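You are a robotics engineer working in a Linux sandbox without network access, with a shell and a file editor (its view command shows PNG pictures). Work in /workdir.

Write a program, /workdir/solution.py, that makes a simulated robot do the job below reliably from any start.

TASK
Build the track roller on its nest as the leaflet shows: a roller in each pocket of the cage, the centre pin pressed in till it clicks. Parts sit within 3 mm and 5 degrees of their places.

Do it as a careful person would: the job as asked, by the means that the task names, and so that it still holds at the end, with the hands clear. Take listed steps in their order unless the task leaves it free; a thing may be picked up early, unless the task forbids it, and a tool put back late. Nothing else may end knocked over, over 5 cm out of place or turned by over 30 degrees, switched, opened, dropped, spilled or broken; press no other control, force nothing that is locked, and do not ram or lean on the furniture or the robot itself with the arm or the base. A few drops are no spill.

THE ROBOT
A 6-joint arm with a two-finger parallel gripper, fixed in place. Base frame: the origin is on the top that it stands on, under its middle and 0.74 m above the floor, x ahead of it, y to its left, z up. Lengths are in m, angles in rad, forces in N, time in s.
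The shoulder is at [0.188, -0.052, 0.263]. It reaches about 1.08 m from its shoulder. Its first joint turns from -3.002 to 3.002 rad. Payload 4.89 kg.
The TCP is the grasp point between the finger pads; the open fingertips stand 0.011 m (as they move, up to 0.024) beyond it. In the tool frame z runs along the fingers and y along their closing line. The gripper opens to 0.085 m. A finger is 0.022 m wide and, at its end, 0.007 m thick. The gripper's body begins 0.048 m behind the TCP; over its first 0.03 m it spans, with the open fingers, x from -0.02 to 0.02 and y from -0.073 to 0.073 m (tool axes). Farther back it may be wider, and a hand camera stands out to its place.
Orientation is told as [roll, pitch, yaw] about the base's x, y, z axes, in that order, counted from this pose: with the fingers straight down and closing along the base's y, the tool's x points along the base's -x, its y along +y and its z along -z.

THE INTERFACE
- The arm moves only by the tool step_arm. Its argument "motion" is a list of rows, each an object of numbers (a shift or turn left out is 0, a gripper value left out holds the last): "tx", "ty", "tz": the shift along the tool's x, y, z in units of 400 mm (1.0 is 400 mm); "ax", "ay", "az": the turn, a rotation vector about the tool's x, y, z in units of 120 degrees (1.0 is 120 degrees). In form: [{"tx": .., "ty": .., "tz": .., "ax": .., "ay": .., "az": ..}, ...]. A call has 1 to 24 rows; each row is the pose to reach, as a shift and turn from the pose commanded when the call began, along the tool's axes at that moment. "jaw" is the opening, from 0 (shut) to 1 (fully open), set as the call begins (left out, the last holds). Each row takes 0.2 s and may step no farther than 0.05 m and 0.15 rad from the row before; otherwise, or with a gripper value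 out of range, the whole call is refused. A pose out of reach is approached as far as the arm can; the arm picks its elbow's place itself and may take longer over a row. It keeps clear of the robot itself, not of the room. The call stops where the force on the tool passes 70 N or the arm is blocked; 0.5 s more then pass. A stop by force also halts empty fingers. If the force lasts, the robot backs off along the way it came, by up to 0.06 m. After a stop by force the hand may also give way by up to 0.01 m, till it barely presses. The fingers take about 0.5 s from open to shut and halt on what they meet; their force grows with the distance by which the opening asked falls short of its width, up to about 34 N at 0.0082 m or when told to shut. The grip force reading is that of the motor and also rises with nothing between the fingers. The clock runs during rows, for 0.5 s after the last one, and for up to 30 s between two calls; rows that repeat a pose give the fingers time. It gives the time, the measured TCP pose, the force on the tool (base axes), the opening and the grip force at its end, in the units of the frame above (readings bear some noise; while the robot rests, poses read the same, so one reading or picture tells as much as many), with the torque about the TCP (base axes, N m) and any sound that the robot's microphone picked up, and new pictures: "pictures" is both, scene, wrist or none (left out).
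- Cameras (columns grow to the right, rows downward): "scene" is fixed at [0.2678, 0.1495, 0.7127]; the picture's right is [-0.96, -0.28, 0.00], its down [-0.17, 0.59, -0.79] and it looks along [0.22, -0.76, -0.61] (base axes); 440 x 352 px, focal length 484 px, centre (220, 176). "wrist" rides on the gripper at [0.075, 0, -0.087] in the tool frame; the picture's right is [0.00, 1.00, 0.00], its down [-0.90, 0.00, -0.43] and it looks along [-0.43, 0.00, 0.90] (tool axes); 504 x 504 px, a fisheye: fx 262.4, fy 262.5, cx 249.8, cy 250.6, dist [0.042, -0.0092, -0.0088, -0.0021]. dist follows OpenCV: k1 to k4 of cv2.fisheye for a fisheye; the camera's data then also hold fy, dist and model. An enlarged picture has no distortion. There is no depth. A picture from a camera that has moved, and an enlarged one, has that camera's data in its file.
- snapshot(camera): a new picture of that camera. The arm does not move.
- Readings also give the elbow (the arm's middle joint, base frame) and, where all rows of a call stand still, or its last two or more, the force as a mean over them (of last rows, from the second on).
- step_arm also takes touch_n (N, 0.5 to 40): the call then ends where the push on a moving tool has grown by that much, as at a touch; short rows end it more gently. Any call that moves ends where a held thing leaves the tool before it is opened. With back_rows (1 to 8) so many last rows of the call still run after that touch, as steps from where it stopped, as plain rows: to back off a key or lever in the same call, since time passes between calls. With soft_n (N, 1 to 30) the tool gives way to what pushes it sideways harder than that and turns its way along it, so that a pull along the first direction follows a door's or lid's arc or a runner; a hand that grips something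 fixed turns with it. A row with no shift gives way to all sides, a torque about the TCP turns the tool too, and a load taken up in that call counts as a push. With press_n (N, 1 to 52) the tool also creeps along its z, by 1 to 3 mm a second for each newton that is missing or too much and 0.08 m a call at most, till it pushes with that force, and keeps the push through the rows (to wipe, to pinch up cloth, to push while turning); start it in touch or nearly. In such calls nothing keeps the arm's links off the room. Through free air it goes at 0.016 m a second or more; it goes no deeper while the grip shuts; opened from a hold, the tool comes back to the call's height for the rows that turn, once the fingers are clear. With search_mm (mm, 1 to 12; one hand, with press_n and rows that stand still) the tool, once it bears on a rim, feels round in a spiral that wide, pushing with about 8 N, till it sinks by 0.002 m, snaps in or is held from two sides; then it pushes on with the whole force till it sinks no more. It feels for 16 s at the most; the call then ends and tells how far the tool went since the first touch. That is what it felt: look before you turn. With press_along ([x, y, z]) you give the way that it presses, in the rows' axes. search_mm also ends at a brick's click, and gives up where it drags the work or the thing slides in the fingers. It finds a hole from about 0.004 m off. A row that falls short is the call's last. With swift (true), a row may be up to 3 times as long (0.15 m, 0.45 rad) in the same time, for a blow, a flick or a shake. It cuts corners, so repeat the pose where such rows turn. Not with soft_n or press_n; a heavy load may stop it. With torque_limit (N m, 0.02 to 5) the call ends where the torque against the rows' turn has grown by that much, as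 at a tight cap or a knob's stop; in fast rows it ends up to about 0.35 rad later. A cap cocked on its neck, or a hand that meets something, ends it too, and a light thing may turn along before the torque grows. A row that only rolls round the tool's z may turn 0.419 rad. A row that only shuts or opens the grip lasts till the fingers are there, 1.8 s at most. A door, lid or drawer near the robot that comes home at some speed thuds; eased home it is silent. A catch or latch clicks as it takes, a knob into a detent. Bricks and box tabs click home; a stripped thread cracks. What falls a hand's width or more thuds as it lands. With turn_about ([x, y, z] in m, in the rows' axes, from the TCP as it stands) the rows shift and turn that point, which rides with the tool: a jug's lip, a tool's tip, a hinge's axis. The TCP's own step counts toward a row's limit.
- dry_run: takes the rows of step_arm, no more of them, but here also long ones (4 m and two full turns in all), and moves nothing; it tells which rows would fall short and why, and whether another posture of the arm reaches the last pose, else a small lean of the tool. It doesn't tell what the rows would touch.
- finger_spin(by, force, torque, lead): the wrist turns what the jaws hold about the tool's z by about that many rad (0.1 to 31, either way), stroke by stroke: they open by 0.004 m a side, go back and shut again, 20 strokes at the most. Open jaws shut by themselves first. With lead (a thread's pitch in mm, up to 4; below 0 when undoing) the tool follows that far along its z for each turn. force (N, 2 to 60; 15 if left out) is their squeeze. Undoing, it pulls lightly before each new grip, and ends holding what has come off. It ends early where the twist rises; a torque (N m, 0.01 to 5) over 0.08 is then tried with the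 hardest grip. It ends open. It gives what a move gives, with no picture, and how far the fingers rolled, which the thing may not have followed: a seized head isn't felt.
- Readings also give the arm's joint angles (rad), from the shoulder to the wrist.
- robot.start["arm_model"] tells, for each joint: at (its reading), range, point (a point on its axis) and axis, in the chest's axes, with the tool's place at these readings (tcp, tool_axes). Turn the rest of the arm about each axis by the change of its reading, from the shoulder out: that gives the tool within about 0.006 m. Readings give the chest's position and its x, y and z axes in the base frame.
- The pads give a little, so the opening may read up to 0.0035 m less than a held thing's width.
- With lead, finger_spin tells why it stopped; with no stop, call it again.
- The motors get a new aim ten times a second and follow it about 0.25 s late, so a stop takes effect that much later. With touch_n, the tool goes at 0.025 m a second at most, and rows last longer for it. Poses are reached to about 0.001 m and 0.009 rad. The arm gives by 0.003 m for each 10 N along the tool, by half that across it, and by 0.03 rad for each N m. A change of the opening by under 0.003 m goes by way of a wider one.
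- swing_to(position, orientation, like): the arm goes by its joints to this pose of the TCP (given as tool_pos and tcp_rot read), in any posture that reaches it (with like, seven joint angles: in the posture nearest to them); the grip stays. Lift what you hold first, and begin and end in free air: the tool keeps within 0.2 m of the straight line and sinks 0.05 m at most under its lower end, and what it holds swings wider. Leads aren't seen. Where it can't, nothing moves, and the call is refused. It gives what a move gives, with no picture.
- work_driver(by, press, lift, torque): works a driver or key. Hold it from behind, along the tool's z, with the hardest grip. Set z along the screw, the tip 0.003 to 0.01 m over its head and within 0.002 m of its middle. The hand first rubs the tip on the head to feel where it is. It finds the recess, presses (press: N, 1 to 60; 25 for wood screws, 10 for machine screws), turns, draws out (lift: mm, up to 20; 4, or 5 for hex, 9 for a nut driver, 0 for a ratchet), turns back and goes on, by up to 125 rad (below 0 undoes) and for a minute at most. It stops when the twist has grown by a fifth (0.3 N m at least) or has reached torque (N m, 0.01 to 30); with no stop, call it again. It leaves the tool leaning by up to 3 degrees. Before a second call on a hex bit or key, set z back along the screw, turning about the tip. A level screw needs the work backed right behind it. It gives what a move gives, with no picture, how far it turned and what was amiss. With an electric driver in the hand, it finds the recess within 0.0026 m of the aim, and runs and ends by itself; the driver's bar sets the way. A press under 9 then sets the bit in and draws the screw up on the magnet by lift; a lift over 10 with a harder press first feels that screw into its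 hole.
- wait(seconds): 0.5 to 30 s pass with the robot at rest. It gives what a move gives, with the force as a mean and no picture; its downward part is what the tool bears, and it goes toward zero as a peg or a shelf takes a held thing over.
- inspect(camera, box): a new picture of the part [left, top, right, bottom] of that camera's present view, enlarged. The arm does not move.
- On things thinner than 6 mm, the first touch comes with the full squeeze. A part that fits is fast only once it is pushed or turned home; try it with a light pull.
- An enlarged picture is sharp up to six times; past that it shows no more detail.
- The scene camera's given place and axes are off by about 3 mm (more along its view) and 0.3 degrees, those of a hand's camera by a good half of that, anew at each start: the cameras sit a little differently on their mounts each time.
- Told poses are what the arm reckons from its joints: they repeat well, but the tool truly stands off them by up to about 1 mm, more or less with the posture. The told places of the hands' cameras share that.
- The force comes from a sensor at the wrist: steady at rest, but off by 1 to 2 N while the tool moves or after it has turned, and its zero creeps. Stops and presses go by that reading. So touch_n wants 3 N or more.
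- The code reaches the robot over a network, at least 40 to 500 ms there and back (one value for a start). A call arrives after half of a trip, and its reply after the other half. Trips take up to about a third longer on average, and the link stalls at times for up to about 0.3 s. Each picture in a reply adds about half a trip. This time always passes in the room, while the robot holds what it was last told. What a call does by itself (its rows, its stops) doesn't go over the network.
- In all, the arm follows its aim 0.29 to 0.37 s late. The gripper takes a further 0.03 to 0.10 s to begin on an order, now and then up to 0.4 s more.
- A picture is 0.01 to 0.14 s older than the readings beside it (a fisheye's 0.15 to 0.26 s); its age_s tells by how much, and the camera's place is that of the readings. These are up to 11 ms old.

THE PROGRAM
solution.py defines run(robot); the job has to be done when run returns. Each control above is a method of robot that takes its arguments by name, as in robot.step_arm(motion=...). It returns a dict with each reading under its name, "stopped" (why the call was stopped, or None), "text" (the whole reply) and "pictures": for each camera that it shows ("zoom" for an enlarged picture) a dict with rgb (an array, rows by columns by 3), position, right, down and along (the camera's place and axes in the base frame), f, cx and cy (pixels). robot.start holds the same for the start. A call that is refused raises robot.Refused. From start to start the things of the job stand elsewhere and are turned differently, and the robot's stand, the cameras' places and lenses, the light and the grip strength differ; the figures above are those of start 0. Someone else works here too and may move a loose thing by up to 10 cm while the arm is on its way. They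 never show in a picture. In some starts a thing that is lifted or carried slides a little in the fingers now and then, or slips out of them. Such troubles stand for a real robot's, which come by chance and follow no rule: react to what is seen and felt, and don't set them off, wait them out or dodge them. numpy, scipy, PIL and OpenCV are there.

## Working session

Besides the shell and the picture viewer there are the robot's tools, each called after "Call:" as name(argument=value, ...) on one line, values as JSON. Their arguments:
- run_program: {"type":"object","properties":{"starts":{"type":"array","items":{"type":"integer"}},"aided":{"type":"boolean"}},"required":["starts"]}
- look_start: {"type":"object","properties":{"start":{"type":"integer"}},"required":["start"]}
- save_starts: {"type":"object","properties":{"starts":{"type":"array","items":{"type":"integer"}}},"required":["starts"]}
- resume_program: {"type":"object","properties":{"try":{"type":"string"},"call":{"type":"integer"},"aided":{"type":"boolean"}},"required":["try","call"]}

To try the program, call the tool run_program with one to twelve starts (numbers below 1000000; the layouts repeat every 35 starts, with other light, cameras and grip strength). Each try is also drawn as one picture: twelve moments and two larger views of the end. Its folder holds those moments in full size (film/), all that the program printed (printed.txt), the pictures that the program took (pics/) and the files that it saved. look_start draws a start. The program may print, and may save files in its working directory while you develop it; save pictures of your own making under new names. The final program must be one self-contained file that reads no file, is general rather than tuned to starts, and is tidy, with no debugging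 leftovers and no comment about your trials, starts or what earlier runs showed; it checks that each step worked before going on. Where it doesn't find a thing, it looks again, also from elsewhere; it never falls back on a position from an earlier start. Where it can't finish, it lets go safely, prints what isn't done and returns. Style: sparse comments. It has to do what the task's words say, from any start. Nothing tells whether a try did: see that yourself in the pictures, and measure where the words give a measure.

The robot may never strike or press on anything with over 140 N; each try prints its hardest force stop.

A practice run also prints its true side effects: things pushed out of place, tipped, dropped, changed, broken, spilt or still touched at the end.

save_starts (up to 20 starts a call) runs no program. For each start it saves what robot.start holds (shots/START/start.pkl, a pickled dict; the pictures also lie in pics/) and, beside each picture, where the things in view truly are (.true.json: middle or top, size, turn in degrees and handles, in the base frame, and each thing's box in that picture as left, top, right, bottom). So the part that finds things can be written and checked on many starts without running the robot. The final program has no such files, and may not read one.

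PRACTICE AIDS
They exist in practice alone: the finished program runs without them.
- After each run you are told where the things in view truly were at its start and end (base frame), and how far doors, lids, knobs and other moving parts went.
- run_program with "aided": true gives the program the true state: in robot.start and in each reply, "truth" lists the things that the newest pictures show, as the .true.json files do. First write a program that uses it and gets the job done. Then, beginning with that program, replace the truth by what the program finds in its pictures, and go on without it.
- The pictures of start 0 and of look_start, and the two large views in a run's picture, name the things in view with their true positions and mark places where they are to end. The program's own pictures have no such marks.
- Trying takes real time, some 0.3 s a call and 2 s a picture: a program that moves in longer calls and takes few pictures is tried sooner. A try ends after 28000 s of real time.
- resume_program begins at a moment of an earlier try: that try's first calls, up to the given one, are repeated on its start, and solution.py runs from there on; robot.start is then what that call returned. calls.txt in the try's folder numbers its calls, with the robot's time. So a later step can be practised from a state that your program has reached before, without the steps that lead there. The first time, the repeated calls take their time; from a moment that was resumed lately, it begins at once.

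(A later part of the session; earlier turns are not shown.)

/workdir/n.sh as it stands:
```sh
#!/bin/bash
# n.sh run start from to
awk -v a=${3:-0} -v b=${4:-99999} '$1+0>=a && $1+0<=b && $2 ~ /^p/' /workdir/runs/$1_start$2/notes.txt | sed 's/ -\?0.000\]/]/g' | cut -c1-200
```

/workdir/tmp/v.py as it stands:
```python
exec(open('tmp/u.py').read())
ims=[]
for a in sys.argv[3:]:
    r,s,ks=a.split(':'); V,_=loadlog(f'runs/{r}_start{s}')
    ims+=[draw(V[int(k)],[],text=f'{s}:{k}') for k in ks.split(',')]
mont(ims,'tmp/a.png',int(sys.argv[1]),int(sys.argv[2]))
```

Call:
run_program(starts=[22,23,26,27,28,29,31,32], aided=true)

```text
start 22: the program ran to its end; ended at 654 s after 375 calls; force stops 0; side effects: none; picture: runs/015_start22/film.png
truly, at the start (base frame, m): stepped side plate middle [0.497, -0.506, 0.005], turned 96.0 degrees; roller cage middle [0.33, -0.463, 0.005], turned 23.0 degrees; inner ring middle [0.364, -0.304, 0.01], turned 155.0 degrees; outer ring middle [0.231, -0.493, 0.011], turned 61.0 degrees; flat side plate middle [0.274, -0.617, 0.004], turned 122.0 degrees; bearing roller middle [0.353, -0.68, 0.009], turned -25.0 degrees; bearing roller middle [0.659, -0.622, 0.009], turned -100.0 degrees; bearing roller middle [0.442, -0.386, 0.009], turned -70.0 degrees; bearing roller middle [0.643, -0.656, 0.009], turned 177.0 degrees; bearing roller middle [0.326, -0.541, 0.009], turned -67.0 degrees; bearing roller middle [0.48, -0.587, 0.009], turned -80.0 degrees; bearing roller middle [0.531, -0.806, 0.009], turned -128.0 degrees; bearing roller middle [0.388, -0.495, 0.009], turned -6.0 degrees; centre pin middle [0.536, -0.861, 0.022], turned 169.0 degrees
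truly, at the end (base frame, m): stepped side plate middle [0.395, -0.595, 0.029], turned -154.0 degrees; outer ring middle [0.395, -0.595, 0.043], turned 129.0 degrees; flat side plate middle [0.386, -0.597, 0.059], turned 124.0 degrees; centre pin middle [0.395, -0.722, 0.022], turned 169.0 degrees; belt pulley middle [0.674, -0.91, 0.007], turned 135.0 degrees; nylon roller middle [0.669, -0.983, 0.01], turned 135.0 degrees; spacer sleeve middle [0.728, -0.872, 0.006], turned 135.0 degrees; end cap middle [0.628, -1.048, 0.007], turned 135.0 degrees; rubber roller middle [0.734, -0.96, 0.01], turned 135.0 degrees; spacer sleeve middle [0.762, -0.906, 0.006], turned 135.0 degrees; nylon roller middle [0.713, -1.026, 0.01], turned 135.0 degrees; leaflet middle [0.174, -0.783, 0.133], turned 133.0 degrees; spacer sleeve middle [0.796, -0.939, 0.006], turned 135.0 degrees; rubber roller middle [0.778, -1.004, 0.01], turned 135.0 degrees; spacer sleeve middle [0.83, -0.973, 0.006], turned 135.0 degrees; top plate middle [0.717, -1.164, 0.005], turned 131.0 degrees
FAIL GiveUp('there is no clear way for the arm')
786 92 ['58 the roller is not where it was', '123 the stepped side plate slipped (test 0.080)', '456 the outer ring slipped (test 0.080)', '518 the flat side plate slipped (test 0.001)']

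start 23: the program ran to its end; ended at 115 s after 53 calls; force stops 0; side effects: none; picture: runs/015_start23/film.png
truly, at the start (base frame, m): stepped side plate middle [0.768, -0.538, 0.005], turned -83.0 degrees; roller cage middle [0.838, -0.47, 0.005], turned -159.0 degrees; inner ring middle [0.675, -0.552, 0.01], turned 58.0 degrees; outer ring middle [0.66, -0.465, 0.011], turned -153.0 degrees; flat side plate middle [0.798, -0.697, 0.004], turned 130.0 degrees; bearing roller middle [0.544, -0.421, 0.009], turned 40.0 degrees; bearing roller middle [0.61, -0.383, 0.009], turned 103.0 degrees; bearing roller middle [0.582, -0.48, 0.009], turned -77.0 degrees; bearing roller middle [0.509, -0.429, 0.009], turned 134.0 degrees; bearing roller middle [0.567, -0.223, 0.009], turned -120.0 degrees; bearing roller middle [0.61, -0.185, 0.009], turned 84.0 degrees; centre pin middle [0.691, -0.31, 0.022], turned -164.0 degrees
truly, at the end (base frame, m): stepped side plate middle [0.768, -0.538, 0.005], turned -83.0 degrees; roller cage middle [0.504, -0.373, 0.005], turned -158.0 degrees; inner ring middle [0.675, -0.552, 0.01], turned 58.0 degrees; outer ring middle [0.66, -0.465, 0.011], turned -153.0 degrees; flat side plate middle [0.798, -0.698, 0.004], turned 130.0 degrees; bearing roller middle [0.544, -0.421, 0.009], turned 40.0 degrees; bearing roller middle [0.582, -0.48, 0.009], turned -77.0 degrees; bearing roller middle [0.509, -0.429, 0.009], turned 134.0 degrees; centre pin middle [0.691, -0.31, 0.022], turned -164.0 degrees; leaflet middle [0.895, -0.274, 0.133], turned -40.0 degrees
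FAIL GiveUp('there is no room to put down the flat side plate')
140 8 []

start 26: the program ran to its end; ended at 1296 s after 527 calls; force stops 0; side effects: none; picture: runs/015_start26/film.png
truly, at the start (base frame, m): stepped side plate middle [0.693, -0.632, 0.005], turned 39.0 degrees; roller cage middle [0.416, -0.553, 0.005], turned -143.0 degrees; inner ring middle [0.666, -0.357, 0.01], turned -39.0 degrees; outer ring middle [0.775, -0.731, 0.011], turned -48.0 degrees; flat side plate middle [0.888, -0.534, 0.004], turned -114.0 degrees; bearing roller middle [0.633, -0.305, 0.009], turned 146.0 degrees; bearing roller middle [0.469, -0.284, 0.009], turned -6.0 degrees; bearing roller middle [0.45, -0.51, 0.009], turned 53.0 degrees; bearing roller middle [0.74, -0.691, 0.009], turned -15.0 degrees; bearing roller middle [0.333, -0.508, 0.009], turned 57.0 degrees; bearing roller middle [0.556, -0.369, 0.009], turned 11.0 degrees; bearing roller middle [0.494, -0.528, 0.009], turned -91.0 degrees; bearing roller middle [0.649, -0.411, 0.009], turned 154.0 degrees; centre pin middle [0.314, -0.367, 0.022], turned -133.0 degrees; spacer sleeve middle [0.262, -0.189, 0.006], turned -45.0 degrees; spacer sleeve middle [0.228, -0.155, 0.006], turned -45.0 degrees
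truly, at the end (base frame, m): stepped side plate middle [0.595, -0.465, 0.029], turned 173.0 degrees; outer ring middle [0.594, -0.465, 0.043], turned -10.0 degrees; flat side plate middle [0.595, -0.465, 0.059], turned 25.0 degrees; centre pin middle [0.587, -0.469, 0.084], turned -90.0 degrees; leaflet middle [0.75, -0.24, 0.133], turned -45.0 degrees
FAIL GiveUp('the centre pin cannot be reached')
1583 430 ['131 the roller slipped out', '146 the roller slipped out', '403 the roller slipped out', '547 the outer ring slipped (test 0.080)', '604 the flat side plate slipped (test 0.040)', '700 the centre pin slipped (test 0.001)', '1008 the grip missed the centre pin']

start 27: the program ran to its end; ended at 1183 s after 573 calls; force stops 0; side effects: none; picture: runs/015_start27/film.png
truly, at the start (base frame, m): stepped side plate middle [0.727, -0.621, 0.005], turned -130.0 degrees; roller cage middle [0.661, -0.507, 0.005], turned 146.0 degrees; inner ring middle [0.643, -0.595, 0.01], turned -84.0 degrees; outer ring middle [0.901, -0.507, 0.011], turned -158.0 degrees; flat side plate middle [0.654, -0.3, 0.004], turned 13.0 degrees; bearing roller middle [0.558, -0.176, 0.009], turned -80.0 degrees; bearing roller middle [0.559, -0.22, 0.009], turned -140.0 degrees; bearing roller middle [0.507, -0.413, 0.009], turned -144.0 degrees; bearing roller middle [0.431, -0.42, 0.009], turned 97.0 degrees; bearing roller middle [0.342, -0.342, 0.009], turned 1.0 degrees; bearing roller middle [0.319, -0.255, 0.009], turned -156.0 degrees; bearing roller middle [0.524, -0.298, 0.009], turned 79.0 degrees; bearing roller middle [0.323, -0.419, 0.009], turned -51.0 degrees; centre pin middle [0.622, -0.222, 0.022], turned -45.0 degrees; spacer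 sleeve middle [0.262, -0.118, 0.006], turned -45.0 degrees; spacer sleeve middle [0.228, -0.084, 0.006], turned -45.0 degrees
truly, at the end (base frame, m): stepped side plate middle [0.596, -0.395, 0.029], turned 95.0 degrees; outer ring middle [0.596, -0.395, 0.043], turned -114.0 degrees; flat side plate middle [0.596, -0.395, 0.059], turned -80.0 degrees; centre pin middle [0.596, -0.395, 0.051], turned -45.0 degrees; leaflet middle [0.758, -0.145, 0.133], turned -39.0 degrees
done True
1384 248 ['242 the roller slipped out', '265 the grip missed the roller', '332 the roller slipped out', '521 the roller slipped out', '591 the roller slipped (test 0.020)', '907 the roller slipped (test 0.080)', '957 the inner ring slipped (test 0.040)', '1057 the flat side plate slipped (test 0.060)']

start 28: the program ran to its end; ended at 3414 s after 1085 calls; force stops 0; side effects: none; picture: runs/015_start28/film.png
truly, at the start (base frame, m): stepped side plate middle [0.858, 0.058, 0.005], turned 105.0 degrees; roller cage middle [0.919, 0.172, 0.005], turned 74.0 degrees; inner ring middle [0.576, -0.058, 0.01], turned -51.0 degrees; outer ring middle [0.976, 0.049, 0.011], turned 176.0 degrees; flat side plate middle [0.755, 0.027, 0.004], turned -164.0 degrees; bearing roller middle [0.61, 0.008, 0.009], turned 145.0 degrees; bearing roller middle [0.697, 0.196, 0.009], turned -53.0 degrees; bearing roller middle [0.703, -0.067, 0.009], turned 102.0 degrees; bearing roller middle [0.774, 0.202, 0.009], turned 37.0 degrees; bearing roller middle [0.424, 0.106, 0.009], turned 100.0 degrees; bearing roller middle [0.566, 0.145, 0.009], turned 145.0 degrees; bearing roller middle [0.405, 0.056, 0.009], turned -38.0 degrees; bearing roller middle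 [0.622, 0.203, 0.009], turned 169.0 degrees; centre pin middle [0.784, -0.042, 0.022], turned 141.0 degrees
truly, at the end (base frame, m): stepped side plate middle [0.7, 0.142, 0.029], turned 14.0 degrees; roller cage middle [0.701, 0.142, 0.037], turned 135.0 degrees; inner ring middle [0.701, 0.143, 0.049], turned -36.0 degrees; outer ring middle [0.82, 0.142, 0.011], turned 176.0 degrees; flat side plate middle [0.755, 0.027, 0.004], turned -164.0 degrees; bearing roller middle [0.679, 0.142, 0.044], turned -149.0 degrees; bearing roller middle [0.687, 0.128, 0.044], turned 28.0 degrees; centre pin middle [0.784, -0.042, 0.022], turned 141.0 degrees; leaflet middle [0.614, 0.409, 0.133], turned -9.0 degrees
FAIL GiveUp('cannot find the inner ring')
4877 1877 ['346 the roller slipped out', '431 the inner ring slipped (test 0.001)', '688 the grip missed the inner ring', '921 the grip missed the inner ring', '1153 the grip missed the inner ring', '1372 the inner ring is not where it was', '1604 the grip missed the inner ring', '1831 the grip missed the inner ring']

start 29: the program ran to its end; ended at 1048 s after 476 calls; force stops 0; side effects: none; picture: runs/015_start29/film.png
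truly, at the start (base frame, m): stepped side plate middle [0.497, -0.429, 0.005], turned -130.0 degrees; roller cage middle [0.51, -0.315, 0.005], turned -4.0 degrees; inner ring middle [0.384, -0.547, 0.01], turned -77.0 degrees; outer ring middle [0.284, -0.362, 0.011], turned 53.0 degrees; flat side plate middle [0.387, -0.27, 0.004], turned -110.0 degrees; bearing roller middle [0.537, -0.482, 0.009], turned 90.0 degrees; bearing roller middle [0.379, -0.403, 0.009], turned -106.0 degrees; bearing roller middle [0.681, -0.519, 0.009], turned 36.0 degrees; bearing roller middle [0.565, -0.507, 0.009], turned -2.0 degrees; bearing roller middle [0.739, -0.679, 0.009], turned 84.0 degrees; bearing roller middle [0.625, -0.465, 0.009], turned 138.0 degrees; bearing roller middle [0.809, -0.568, 0.009], turned 141.0 degrees; bearing roller middle [0.409, -0.427, 0.009], turned -11.0 degrees; centre pin middle [0.437, -0.389, 0.022], turned -139.0 degrees; leaflet middle [0.221, -0.641, 0.133], turned 122.0 degrees
truly, at the end (base frame, m): stepped side plate middle [0.465, -0.525, 0.029], turned -164.0 degrees; outer ring middle [0.466, -0.525, 0.043], turned 99.0 degrees; flat side plate middle [0.465, -0.525, 0.059], turned -64.0 degrees; centre pin middle [0.465, -0.525, 0.051], turned 3.0 degrees; leaflet middle [0.221, -0.641, 0.133], turned 122.0 degrees
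done True
1259 197 ['286 the stepped side plate slipped (test 0.080)', '619 the roller slipped (test 0.020)', '736 the inner ring slipped (test 0.060)', '940 the centre pin slipped (test 0.001)']

start 31: the program ran to its end; ended at 801 s after 445 calls; force stops 0; side effects: none; picture: runs/015_start31/film.png
truly, at the start (base frame, m): stepped side plate middle [1.002, -0.042, 0.005], turned -151.0 degrees; roller cage middle [0.894, 0.079, 0.005], turned 104.0 degrees; inner ring middle [0.816, 0.188, 0.01], turned 160.0 degrees; outer ring middle [0.909, -0.002, 0.011], turned 76.0 degrees; flat side plate middle [0.691, -0.017, 0.004], turned -38.0 degrees; bearing roller middle [0.839, 0.049, 0.009], turned -173.0 degrees; bearing roller middle [0.623, -0.07, 0.009], turned 45.0 degrees; bearing roller middle [0.689, 0.193, 0.009], turned 103.0 degrees; bearing roller middle [0.754, 0.005, 0.009], turned 131.0 degrees; bearing roller middle [0.691, -0.125, 0.009], turned -96.0 degrees; bearing roller middle [0.836, -0.056, 0.009], turned -164.0 degrees; bearing roller middle [0.821, -0.117, 0.009], turned -119.0 degrees; bearing roller middle [0.507, -0.038, 0.009], turned 115.0 degrees; centre pin middle [0.507, 0.114, 0.022], turned 53.0 degrees; nylon roller middle [0.282, 0.172, 0.01], turned 0.0 degrees; belt pulley middle [0.33, 0.117, 0.007], turned 0.0 degrees
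truly, at the end (base frame, m): stepped side plate middle [0.75, 0.092, 0.029], turned -151.0 degrees; outer ring middle [0.749, 0.092, 0.043], turned 120.0 degrees; flat side plate middle [0.75, 0.092, 0.059], turned 7.0 degrees; centre pin middle [0.75, 0.092, 0.051], turned 132.0 degrees; leaflet middle [0.696, 0.384, 0.133], turned -10.0 degrees
done True
903 46 ['130 the roller cage slipped out', '224 the roller slid in the fingers', '228 the roller slipped out', '239 the roller is not where it was', '349 the roller slipped (test 0.080)', '565 the inner ring slipped (test 0.020)', '743 the centre pin slipped (test 0.080)']

start 32: the program ran to its end; ended at 1009 s after 320 calls; force stops 0; side effects: none; picture: runs/015_start32/film.png
truly, at the start (base frame, m): stepped side plate middle [0.69, -0.641, 0.005], turned -100.0 degrees; roller cage middle [0.598, -0.687, 0.005], turned -69.0 degrees; inner ring middle [0.562, -0.379, 0.01], turned 158.0 degrees; outer ring middle [0.896, -0.565, 0.011], turned 15.0 degrees; flat side plate middle [0.732, -0.522, 0.004], turned 56.0 degrees; bearing roller middle [0.513, -0.44, 0.009], turned -18.0 degrees; bearing roller middle [0.29, -0.323, 0.009], turned -138.0 degrees; bearing roller middle [0.545, -0.268, 0.009], turned 129.0 degrees; bearing roller middle [0.464, -0.288, 0.009], turned -111.0 degrees; bearing roller middle [0.518, -0.402, 0.009], turned -117.0 degrees; bearing roller middle [0.654, -0.556, 0.009], turned -83.0 degrees; bearing roller middle [0.364, -0.39, 0.009], turned -119.0 degrees; bearing roller middle [0.398, -0.482, 0.009], turned 85.0 degrees; centre pin middle [0.539, -0.565, 0.022], turned -86.0 degrees; end cap middle [0.362, -0.013, 0.007], turned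 -45.0 degrees; nylon roller middle [0.321, -0.078, 0.01], turned -45.0 degrees
truly, at the end (base frame, m): stepped side plate middle [0.604, -0.521, 0.015], turned -165.0 degrees; roller cage middle [0.598, -0.687, 0.005], turned -69.0 degrees; inner ring middle [0.562, -0.379, 0.01], turned 158.0 degrees; outer ring middle [0.712, -0.434, 0.011], turned 15.0 degrees; flat side plate middle [0.732, -0.522, 0.004], turned 56.0 degrees; bearing roller middle [0.513, -0.44, 0.009], turned -18.0 degrees; bearing roller middle [0.29, -0.323, 0.009], turned -138.0 degrees; bearing roller middle [0.545, -0.268, 0.009], turned 129.0 degrees; bearing roller middle [0.464, -0.288, 0.009], turned -111.0 degrees; bearing roller middle [0.518, -0.402, 0.009], turned -117.0 degrees; bearing roller middle [0.654, -0.556, 0.009], turned -83.0 degrees; bearing roller middle [0.364, -0.39, 0.009], turned -119.0 degrees; bearing roller middle [0.398, -0.482, 0.009], turned 85.0 degrees; centre pin middle [0.511, -0.551, 0.022], turned -85.0 degrees; belt pulley middle [0.316, -0.151, 0.007], turned -45.0 degrees; nylon roller middle [0.321, -0.078, 0.01], turned -45.0 degrees
FAIL GiveUp('cannot find the stepped side plate')
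1361 471 ['98 the stepped side plate slipped out', '317 the grip missed the stepped side plate', '343 the stepped side plate is not where it was', '384 the stepped side plate is not where it was', '596 the stepped side plate is not where it was', '800 the stepped side plate is not where it was']
```

```bash
cd /workdir && F='settle|grip \[|took|insert|fallen [a-z ]* 0.[0-9]*$|rollers'; for a in "32 60 390" "22 515 700" "23 60 120" "28 425 700" "26 698 800"; do echo == $a; ./n.sh 015 $a | grep -v -E "$F" | cut -c1-140 | head -16; done; grep -A14 Traceback runs/015_start22/notes.txt | grep -E "^ +(self|job|b)\."
```

```text
== 32 60 390
78 p13 put down True 0.4800 True [0.214 0.239 -0.200]
98 p15 STOP stopped in row 12: the held thing left the tool; the commanded pose is now the measured one [0.596 -0.465 0.060] 0.0000
98 p15 MISHAP the stepped side plate slipped out
103 p17 confirm stepped side plate [0.683 -2.001 3.318] 0.1581 0.0000
108 p19 confirm stepped side plate [-1.500 -1.645 4.272] 0.1533 0.0000
109 p20 fallen stepped side plate 0.1300 [0.604 -0.526 0.019] 0.1260 0.5830 [0.604 -0.525 0.023] 0.3012 0.4517
118 p21 fallen stepped side plate 0.0150 [0.604 -0.527 0.021] 0.2036 0.4193 [0.604 -0.527 0.021] 0.2277 0.3760
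122 p22 fallen stepped side plate 0.1100 [0.603 -0.526 0.018] 0.2220 0.4475 [0.597 -0.523 0.023] 0.4030 0.3382
129 p23 fallen stepped side plate 0.0150 [0.604 -0.527 0.021] 0.1992 0.4082 [0.604 -0.527 0.021] 0.2286 0.4029
142 p25 fallen stepped side plate 0.1100 [0.605 -0.528 0.018] 0.1176 0.5516 [0.605 -0.529 0.019] 0.1456 0.5131
148 p26 fallen stepped side plate 0.0150 [0.604 -0.527 0.020] 0.1873 0.4279 [0.604 -0.527 0.021] 0.2121 0.4154
305 p48 rearrange stepped side plate [0.604 -0.527 0.021] 0.2171 0.4529 -0.1600
317 p48 MISHAP the grip missed the stepped side plate
319 p49 fallen stepped side plate 0.1300 [0.604 -0.523 0.019] 0.1542 0.6264 [0.604 -0.523 0.019] 0.1532 0.6260
326 p50 fallen stepped side plate 0.0150 [0.604 -0.522 0.019] 0.1207 0.5326 [0.604 -0.522 0.020] 0.2061 0.4804
326 p50 fallen centre pin 0.1300 [0.485 -0.538 0.011] 1.4010 0.7927 [0.489 -0.538 0.017] 1.0397 0.5495
== 22 515 700
516 p89 DROP flat side plate 0.0010 [0.386 -0.595 0.084]
518 p89 MISHAP the flat side plate slipped (test 0.001)
522 p91 confirm flat side plate [-0.652 -1.146 -1.150] 0.2993 0.0000
526 p93 confirm flat side plate [0.380 -1.075 -6.903] 0.3056 0.0000
648 p111 Traceback (most recent call last):
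== 23 60 120
66 p12 rol 0.85 rac 0.88 ste 0.78 out 0.77 fla 0.80 inn 0.71 cen 0.75 rol 0.83 blo 0.82 rol 0.81 rol 0.81 rol 0.80 rol 0.77 rol 0.77 rol 0.7
70 p13 rearrange roller cage [0.838 -0.470 0.005] 0.0000 0.7572 -0.0000
91 p13 put down True 0.0000 True [0.202 -0.090 0.100]
99 p14 rearrange flat side plate [0.798 -0.697 0.004] 0.0000 0.7869 0.5600
106 p14 Traceback (most recent call last):
== 28 425 700
430 p70 DROP inner ring 0.0010 [0.696 0.132 0.096]
431 p70 MISHAP the inner ring slipped (test 0.001)
436 p72 confirm inner ring [-0.192 -1.181 3.624] 0.3871 0.0000
440 p74 confirm inner ring [-1.660 0.162 0.844] 0.3687 0.0000
508 p83 fallen inner ring 0.1100 [0.739 0.284 0.016] 1.7776 0.4083 [0.732 0.286 0.016] 1.7743 0.3869
575 p91 fallen inner ring 0.1100 [0.459 0.053 0.026] 1.4463 0.3834
616 p96 fallen inner ring 0.1100 [0.371 -0.079 0.016] 1.4261 0.4764
623 p97 fallen inner ring 0.0150 [0.370 -0.081 0.015] 1.5058 0.4296 [0.375 -0.086 0.015] 1.5969 0.4628
674 p103 rearrange inner ring [0.370 -0.081 0.015] 1.5114 0.4231 1.0400
688 p103 MISHAP the grip missed the inner ring
692 p104 fallen inner ring 0.1300 [0.339 -0.178 0.017] 1.2116 0.4536 [0.339 -0.177 0.017] 1.2812 0.4323
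700 p105 fallen inner ring 0.0150 [0.337 -0.187 0.016] 1.6922 0.4613 [0.337 -0.187 0.016] 1.6870 0.4573
== 26 698 800
699 p109 DROP centre pin 0.0010 [0.587 -0.469 0.131]
700 p109 MISHAP the centre pin slipped (test 0.001)
705 p111 confirm centre pin [-1.298 -1.184 2.055] 0.1676 0.0000
709 p113 confirm centre pin [-0.811 -1.240 4.729] 0.1819 0.0000
    b.build(); print('done', b.arm.clicked)
    self.advance()
    self.seek(self.nest.pos if self.hint is None else self.hint)
```

```bash
cd /workdir && python3 tmp/v.py 4 450 015:32:20,21,50 015:22:90,91 015:28:71,72,97 015:26:110,111,114 015:23:14; ./n.sh 015 32 80 100; ./n.sh 015 32 326 384 | cut -c1-130; grep -h "left the tool" runs/01[0-5]*/notes.txt | sed 's/: the held.*one//' | cut -c1-80 | awk '{print $7,$8,$9,$10}' | tr '\n' ';'; grep -A22 Traceback runs/015_start22/notes.txt | grep "File" | tail -5
```

```text
92 p15 took stepped side plate 0.0563 [-0.081 0.048 -0.056] 0.8169
98 p15 STOP stopped in row 12: the held thing left the tool; the commanded pose is now the measured one [0.596 -0.465 0.060] 0.0000
98 p15 MISHAP the stepped side plate slipped out
326 p50 fallen stepped side plate 0.0150 [0.604 -0.522 0.019] 0.1207 0.5326 [0.604 -0.522 0.020] 0.2061 0.4804
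326 p50 fallen centre pin 0.1300 [0.485 -0.538 0.011] 1.4010 0.7927 [0.489 -0.538 0.017] 1.0397 0.5495
340 p51 fallen centre pin 0.0150 [0.484 -0.538 0.011] 1.4301 0.6741 [0.484 -0.538 0.011] 1.4307 0.6739
343 p52 MISHAP the stepped side plate is not where it was
345 p53 fallen stepped side plate 0.1300 [0.604 -0.523 0.019] 0.1340 0.6308 [0.605 -0.523 0.028] 0.4877 0.4403
351 p54 fallen stepped side plate 0.0150 [0.604 -0.522 0.018] 0.1007 0.5865 [0.604 -0.522 0.018] 0.1159 0.5603
356 p55 rearrange centre pin [0.484 -0.538 0.011] 1.4326 0.6755 -0.4800
378 p55 put down True 0.9506 True [0.308 -0.695 -0.126]
384 p56 MISHAP the stepped side plate is not where it was
18 [0.700 0.059 0.103];   ;10 [0.388 -0.315 0.084];11 [0.643 -0.414 0.090];10 [0.702 -0.245 0.135];1 [0.589 -0.506 0.083];7 [0.549 -0.442 0.093];17 [0.779 -0.490 0.083];9 [0.661 -0.622 0.082];18 [0.683 -0.340 0.083];15 [0.719 -0.271 0.083];9 [0.665 -0.678 0.080];8 [0.669 -0.680 0.082];14 [0.575 -0.470 0.085];8 [0.551 -0.450 0.085];7 [0.610 -0.408 0.084];10 [0.400 -0.414 0.085];8 [0.554 0.137 0.096];10 [0.875 0.094 0.069];10 [0.867 0.111 0.085];12 [0.596 -0.465 0.060];  File "solution.py", line 1367, in advance
  File "solution.py", line 955, in seek
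  File "solution.py", line 937, in look_around
  File "solution.py", line 857, in view_from_above
  File "solution.py", line 808, in travel
```

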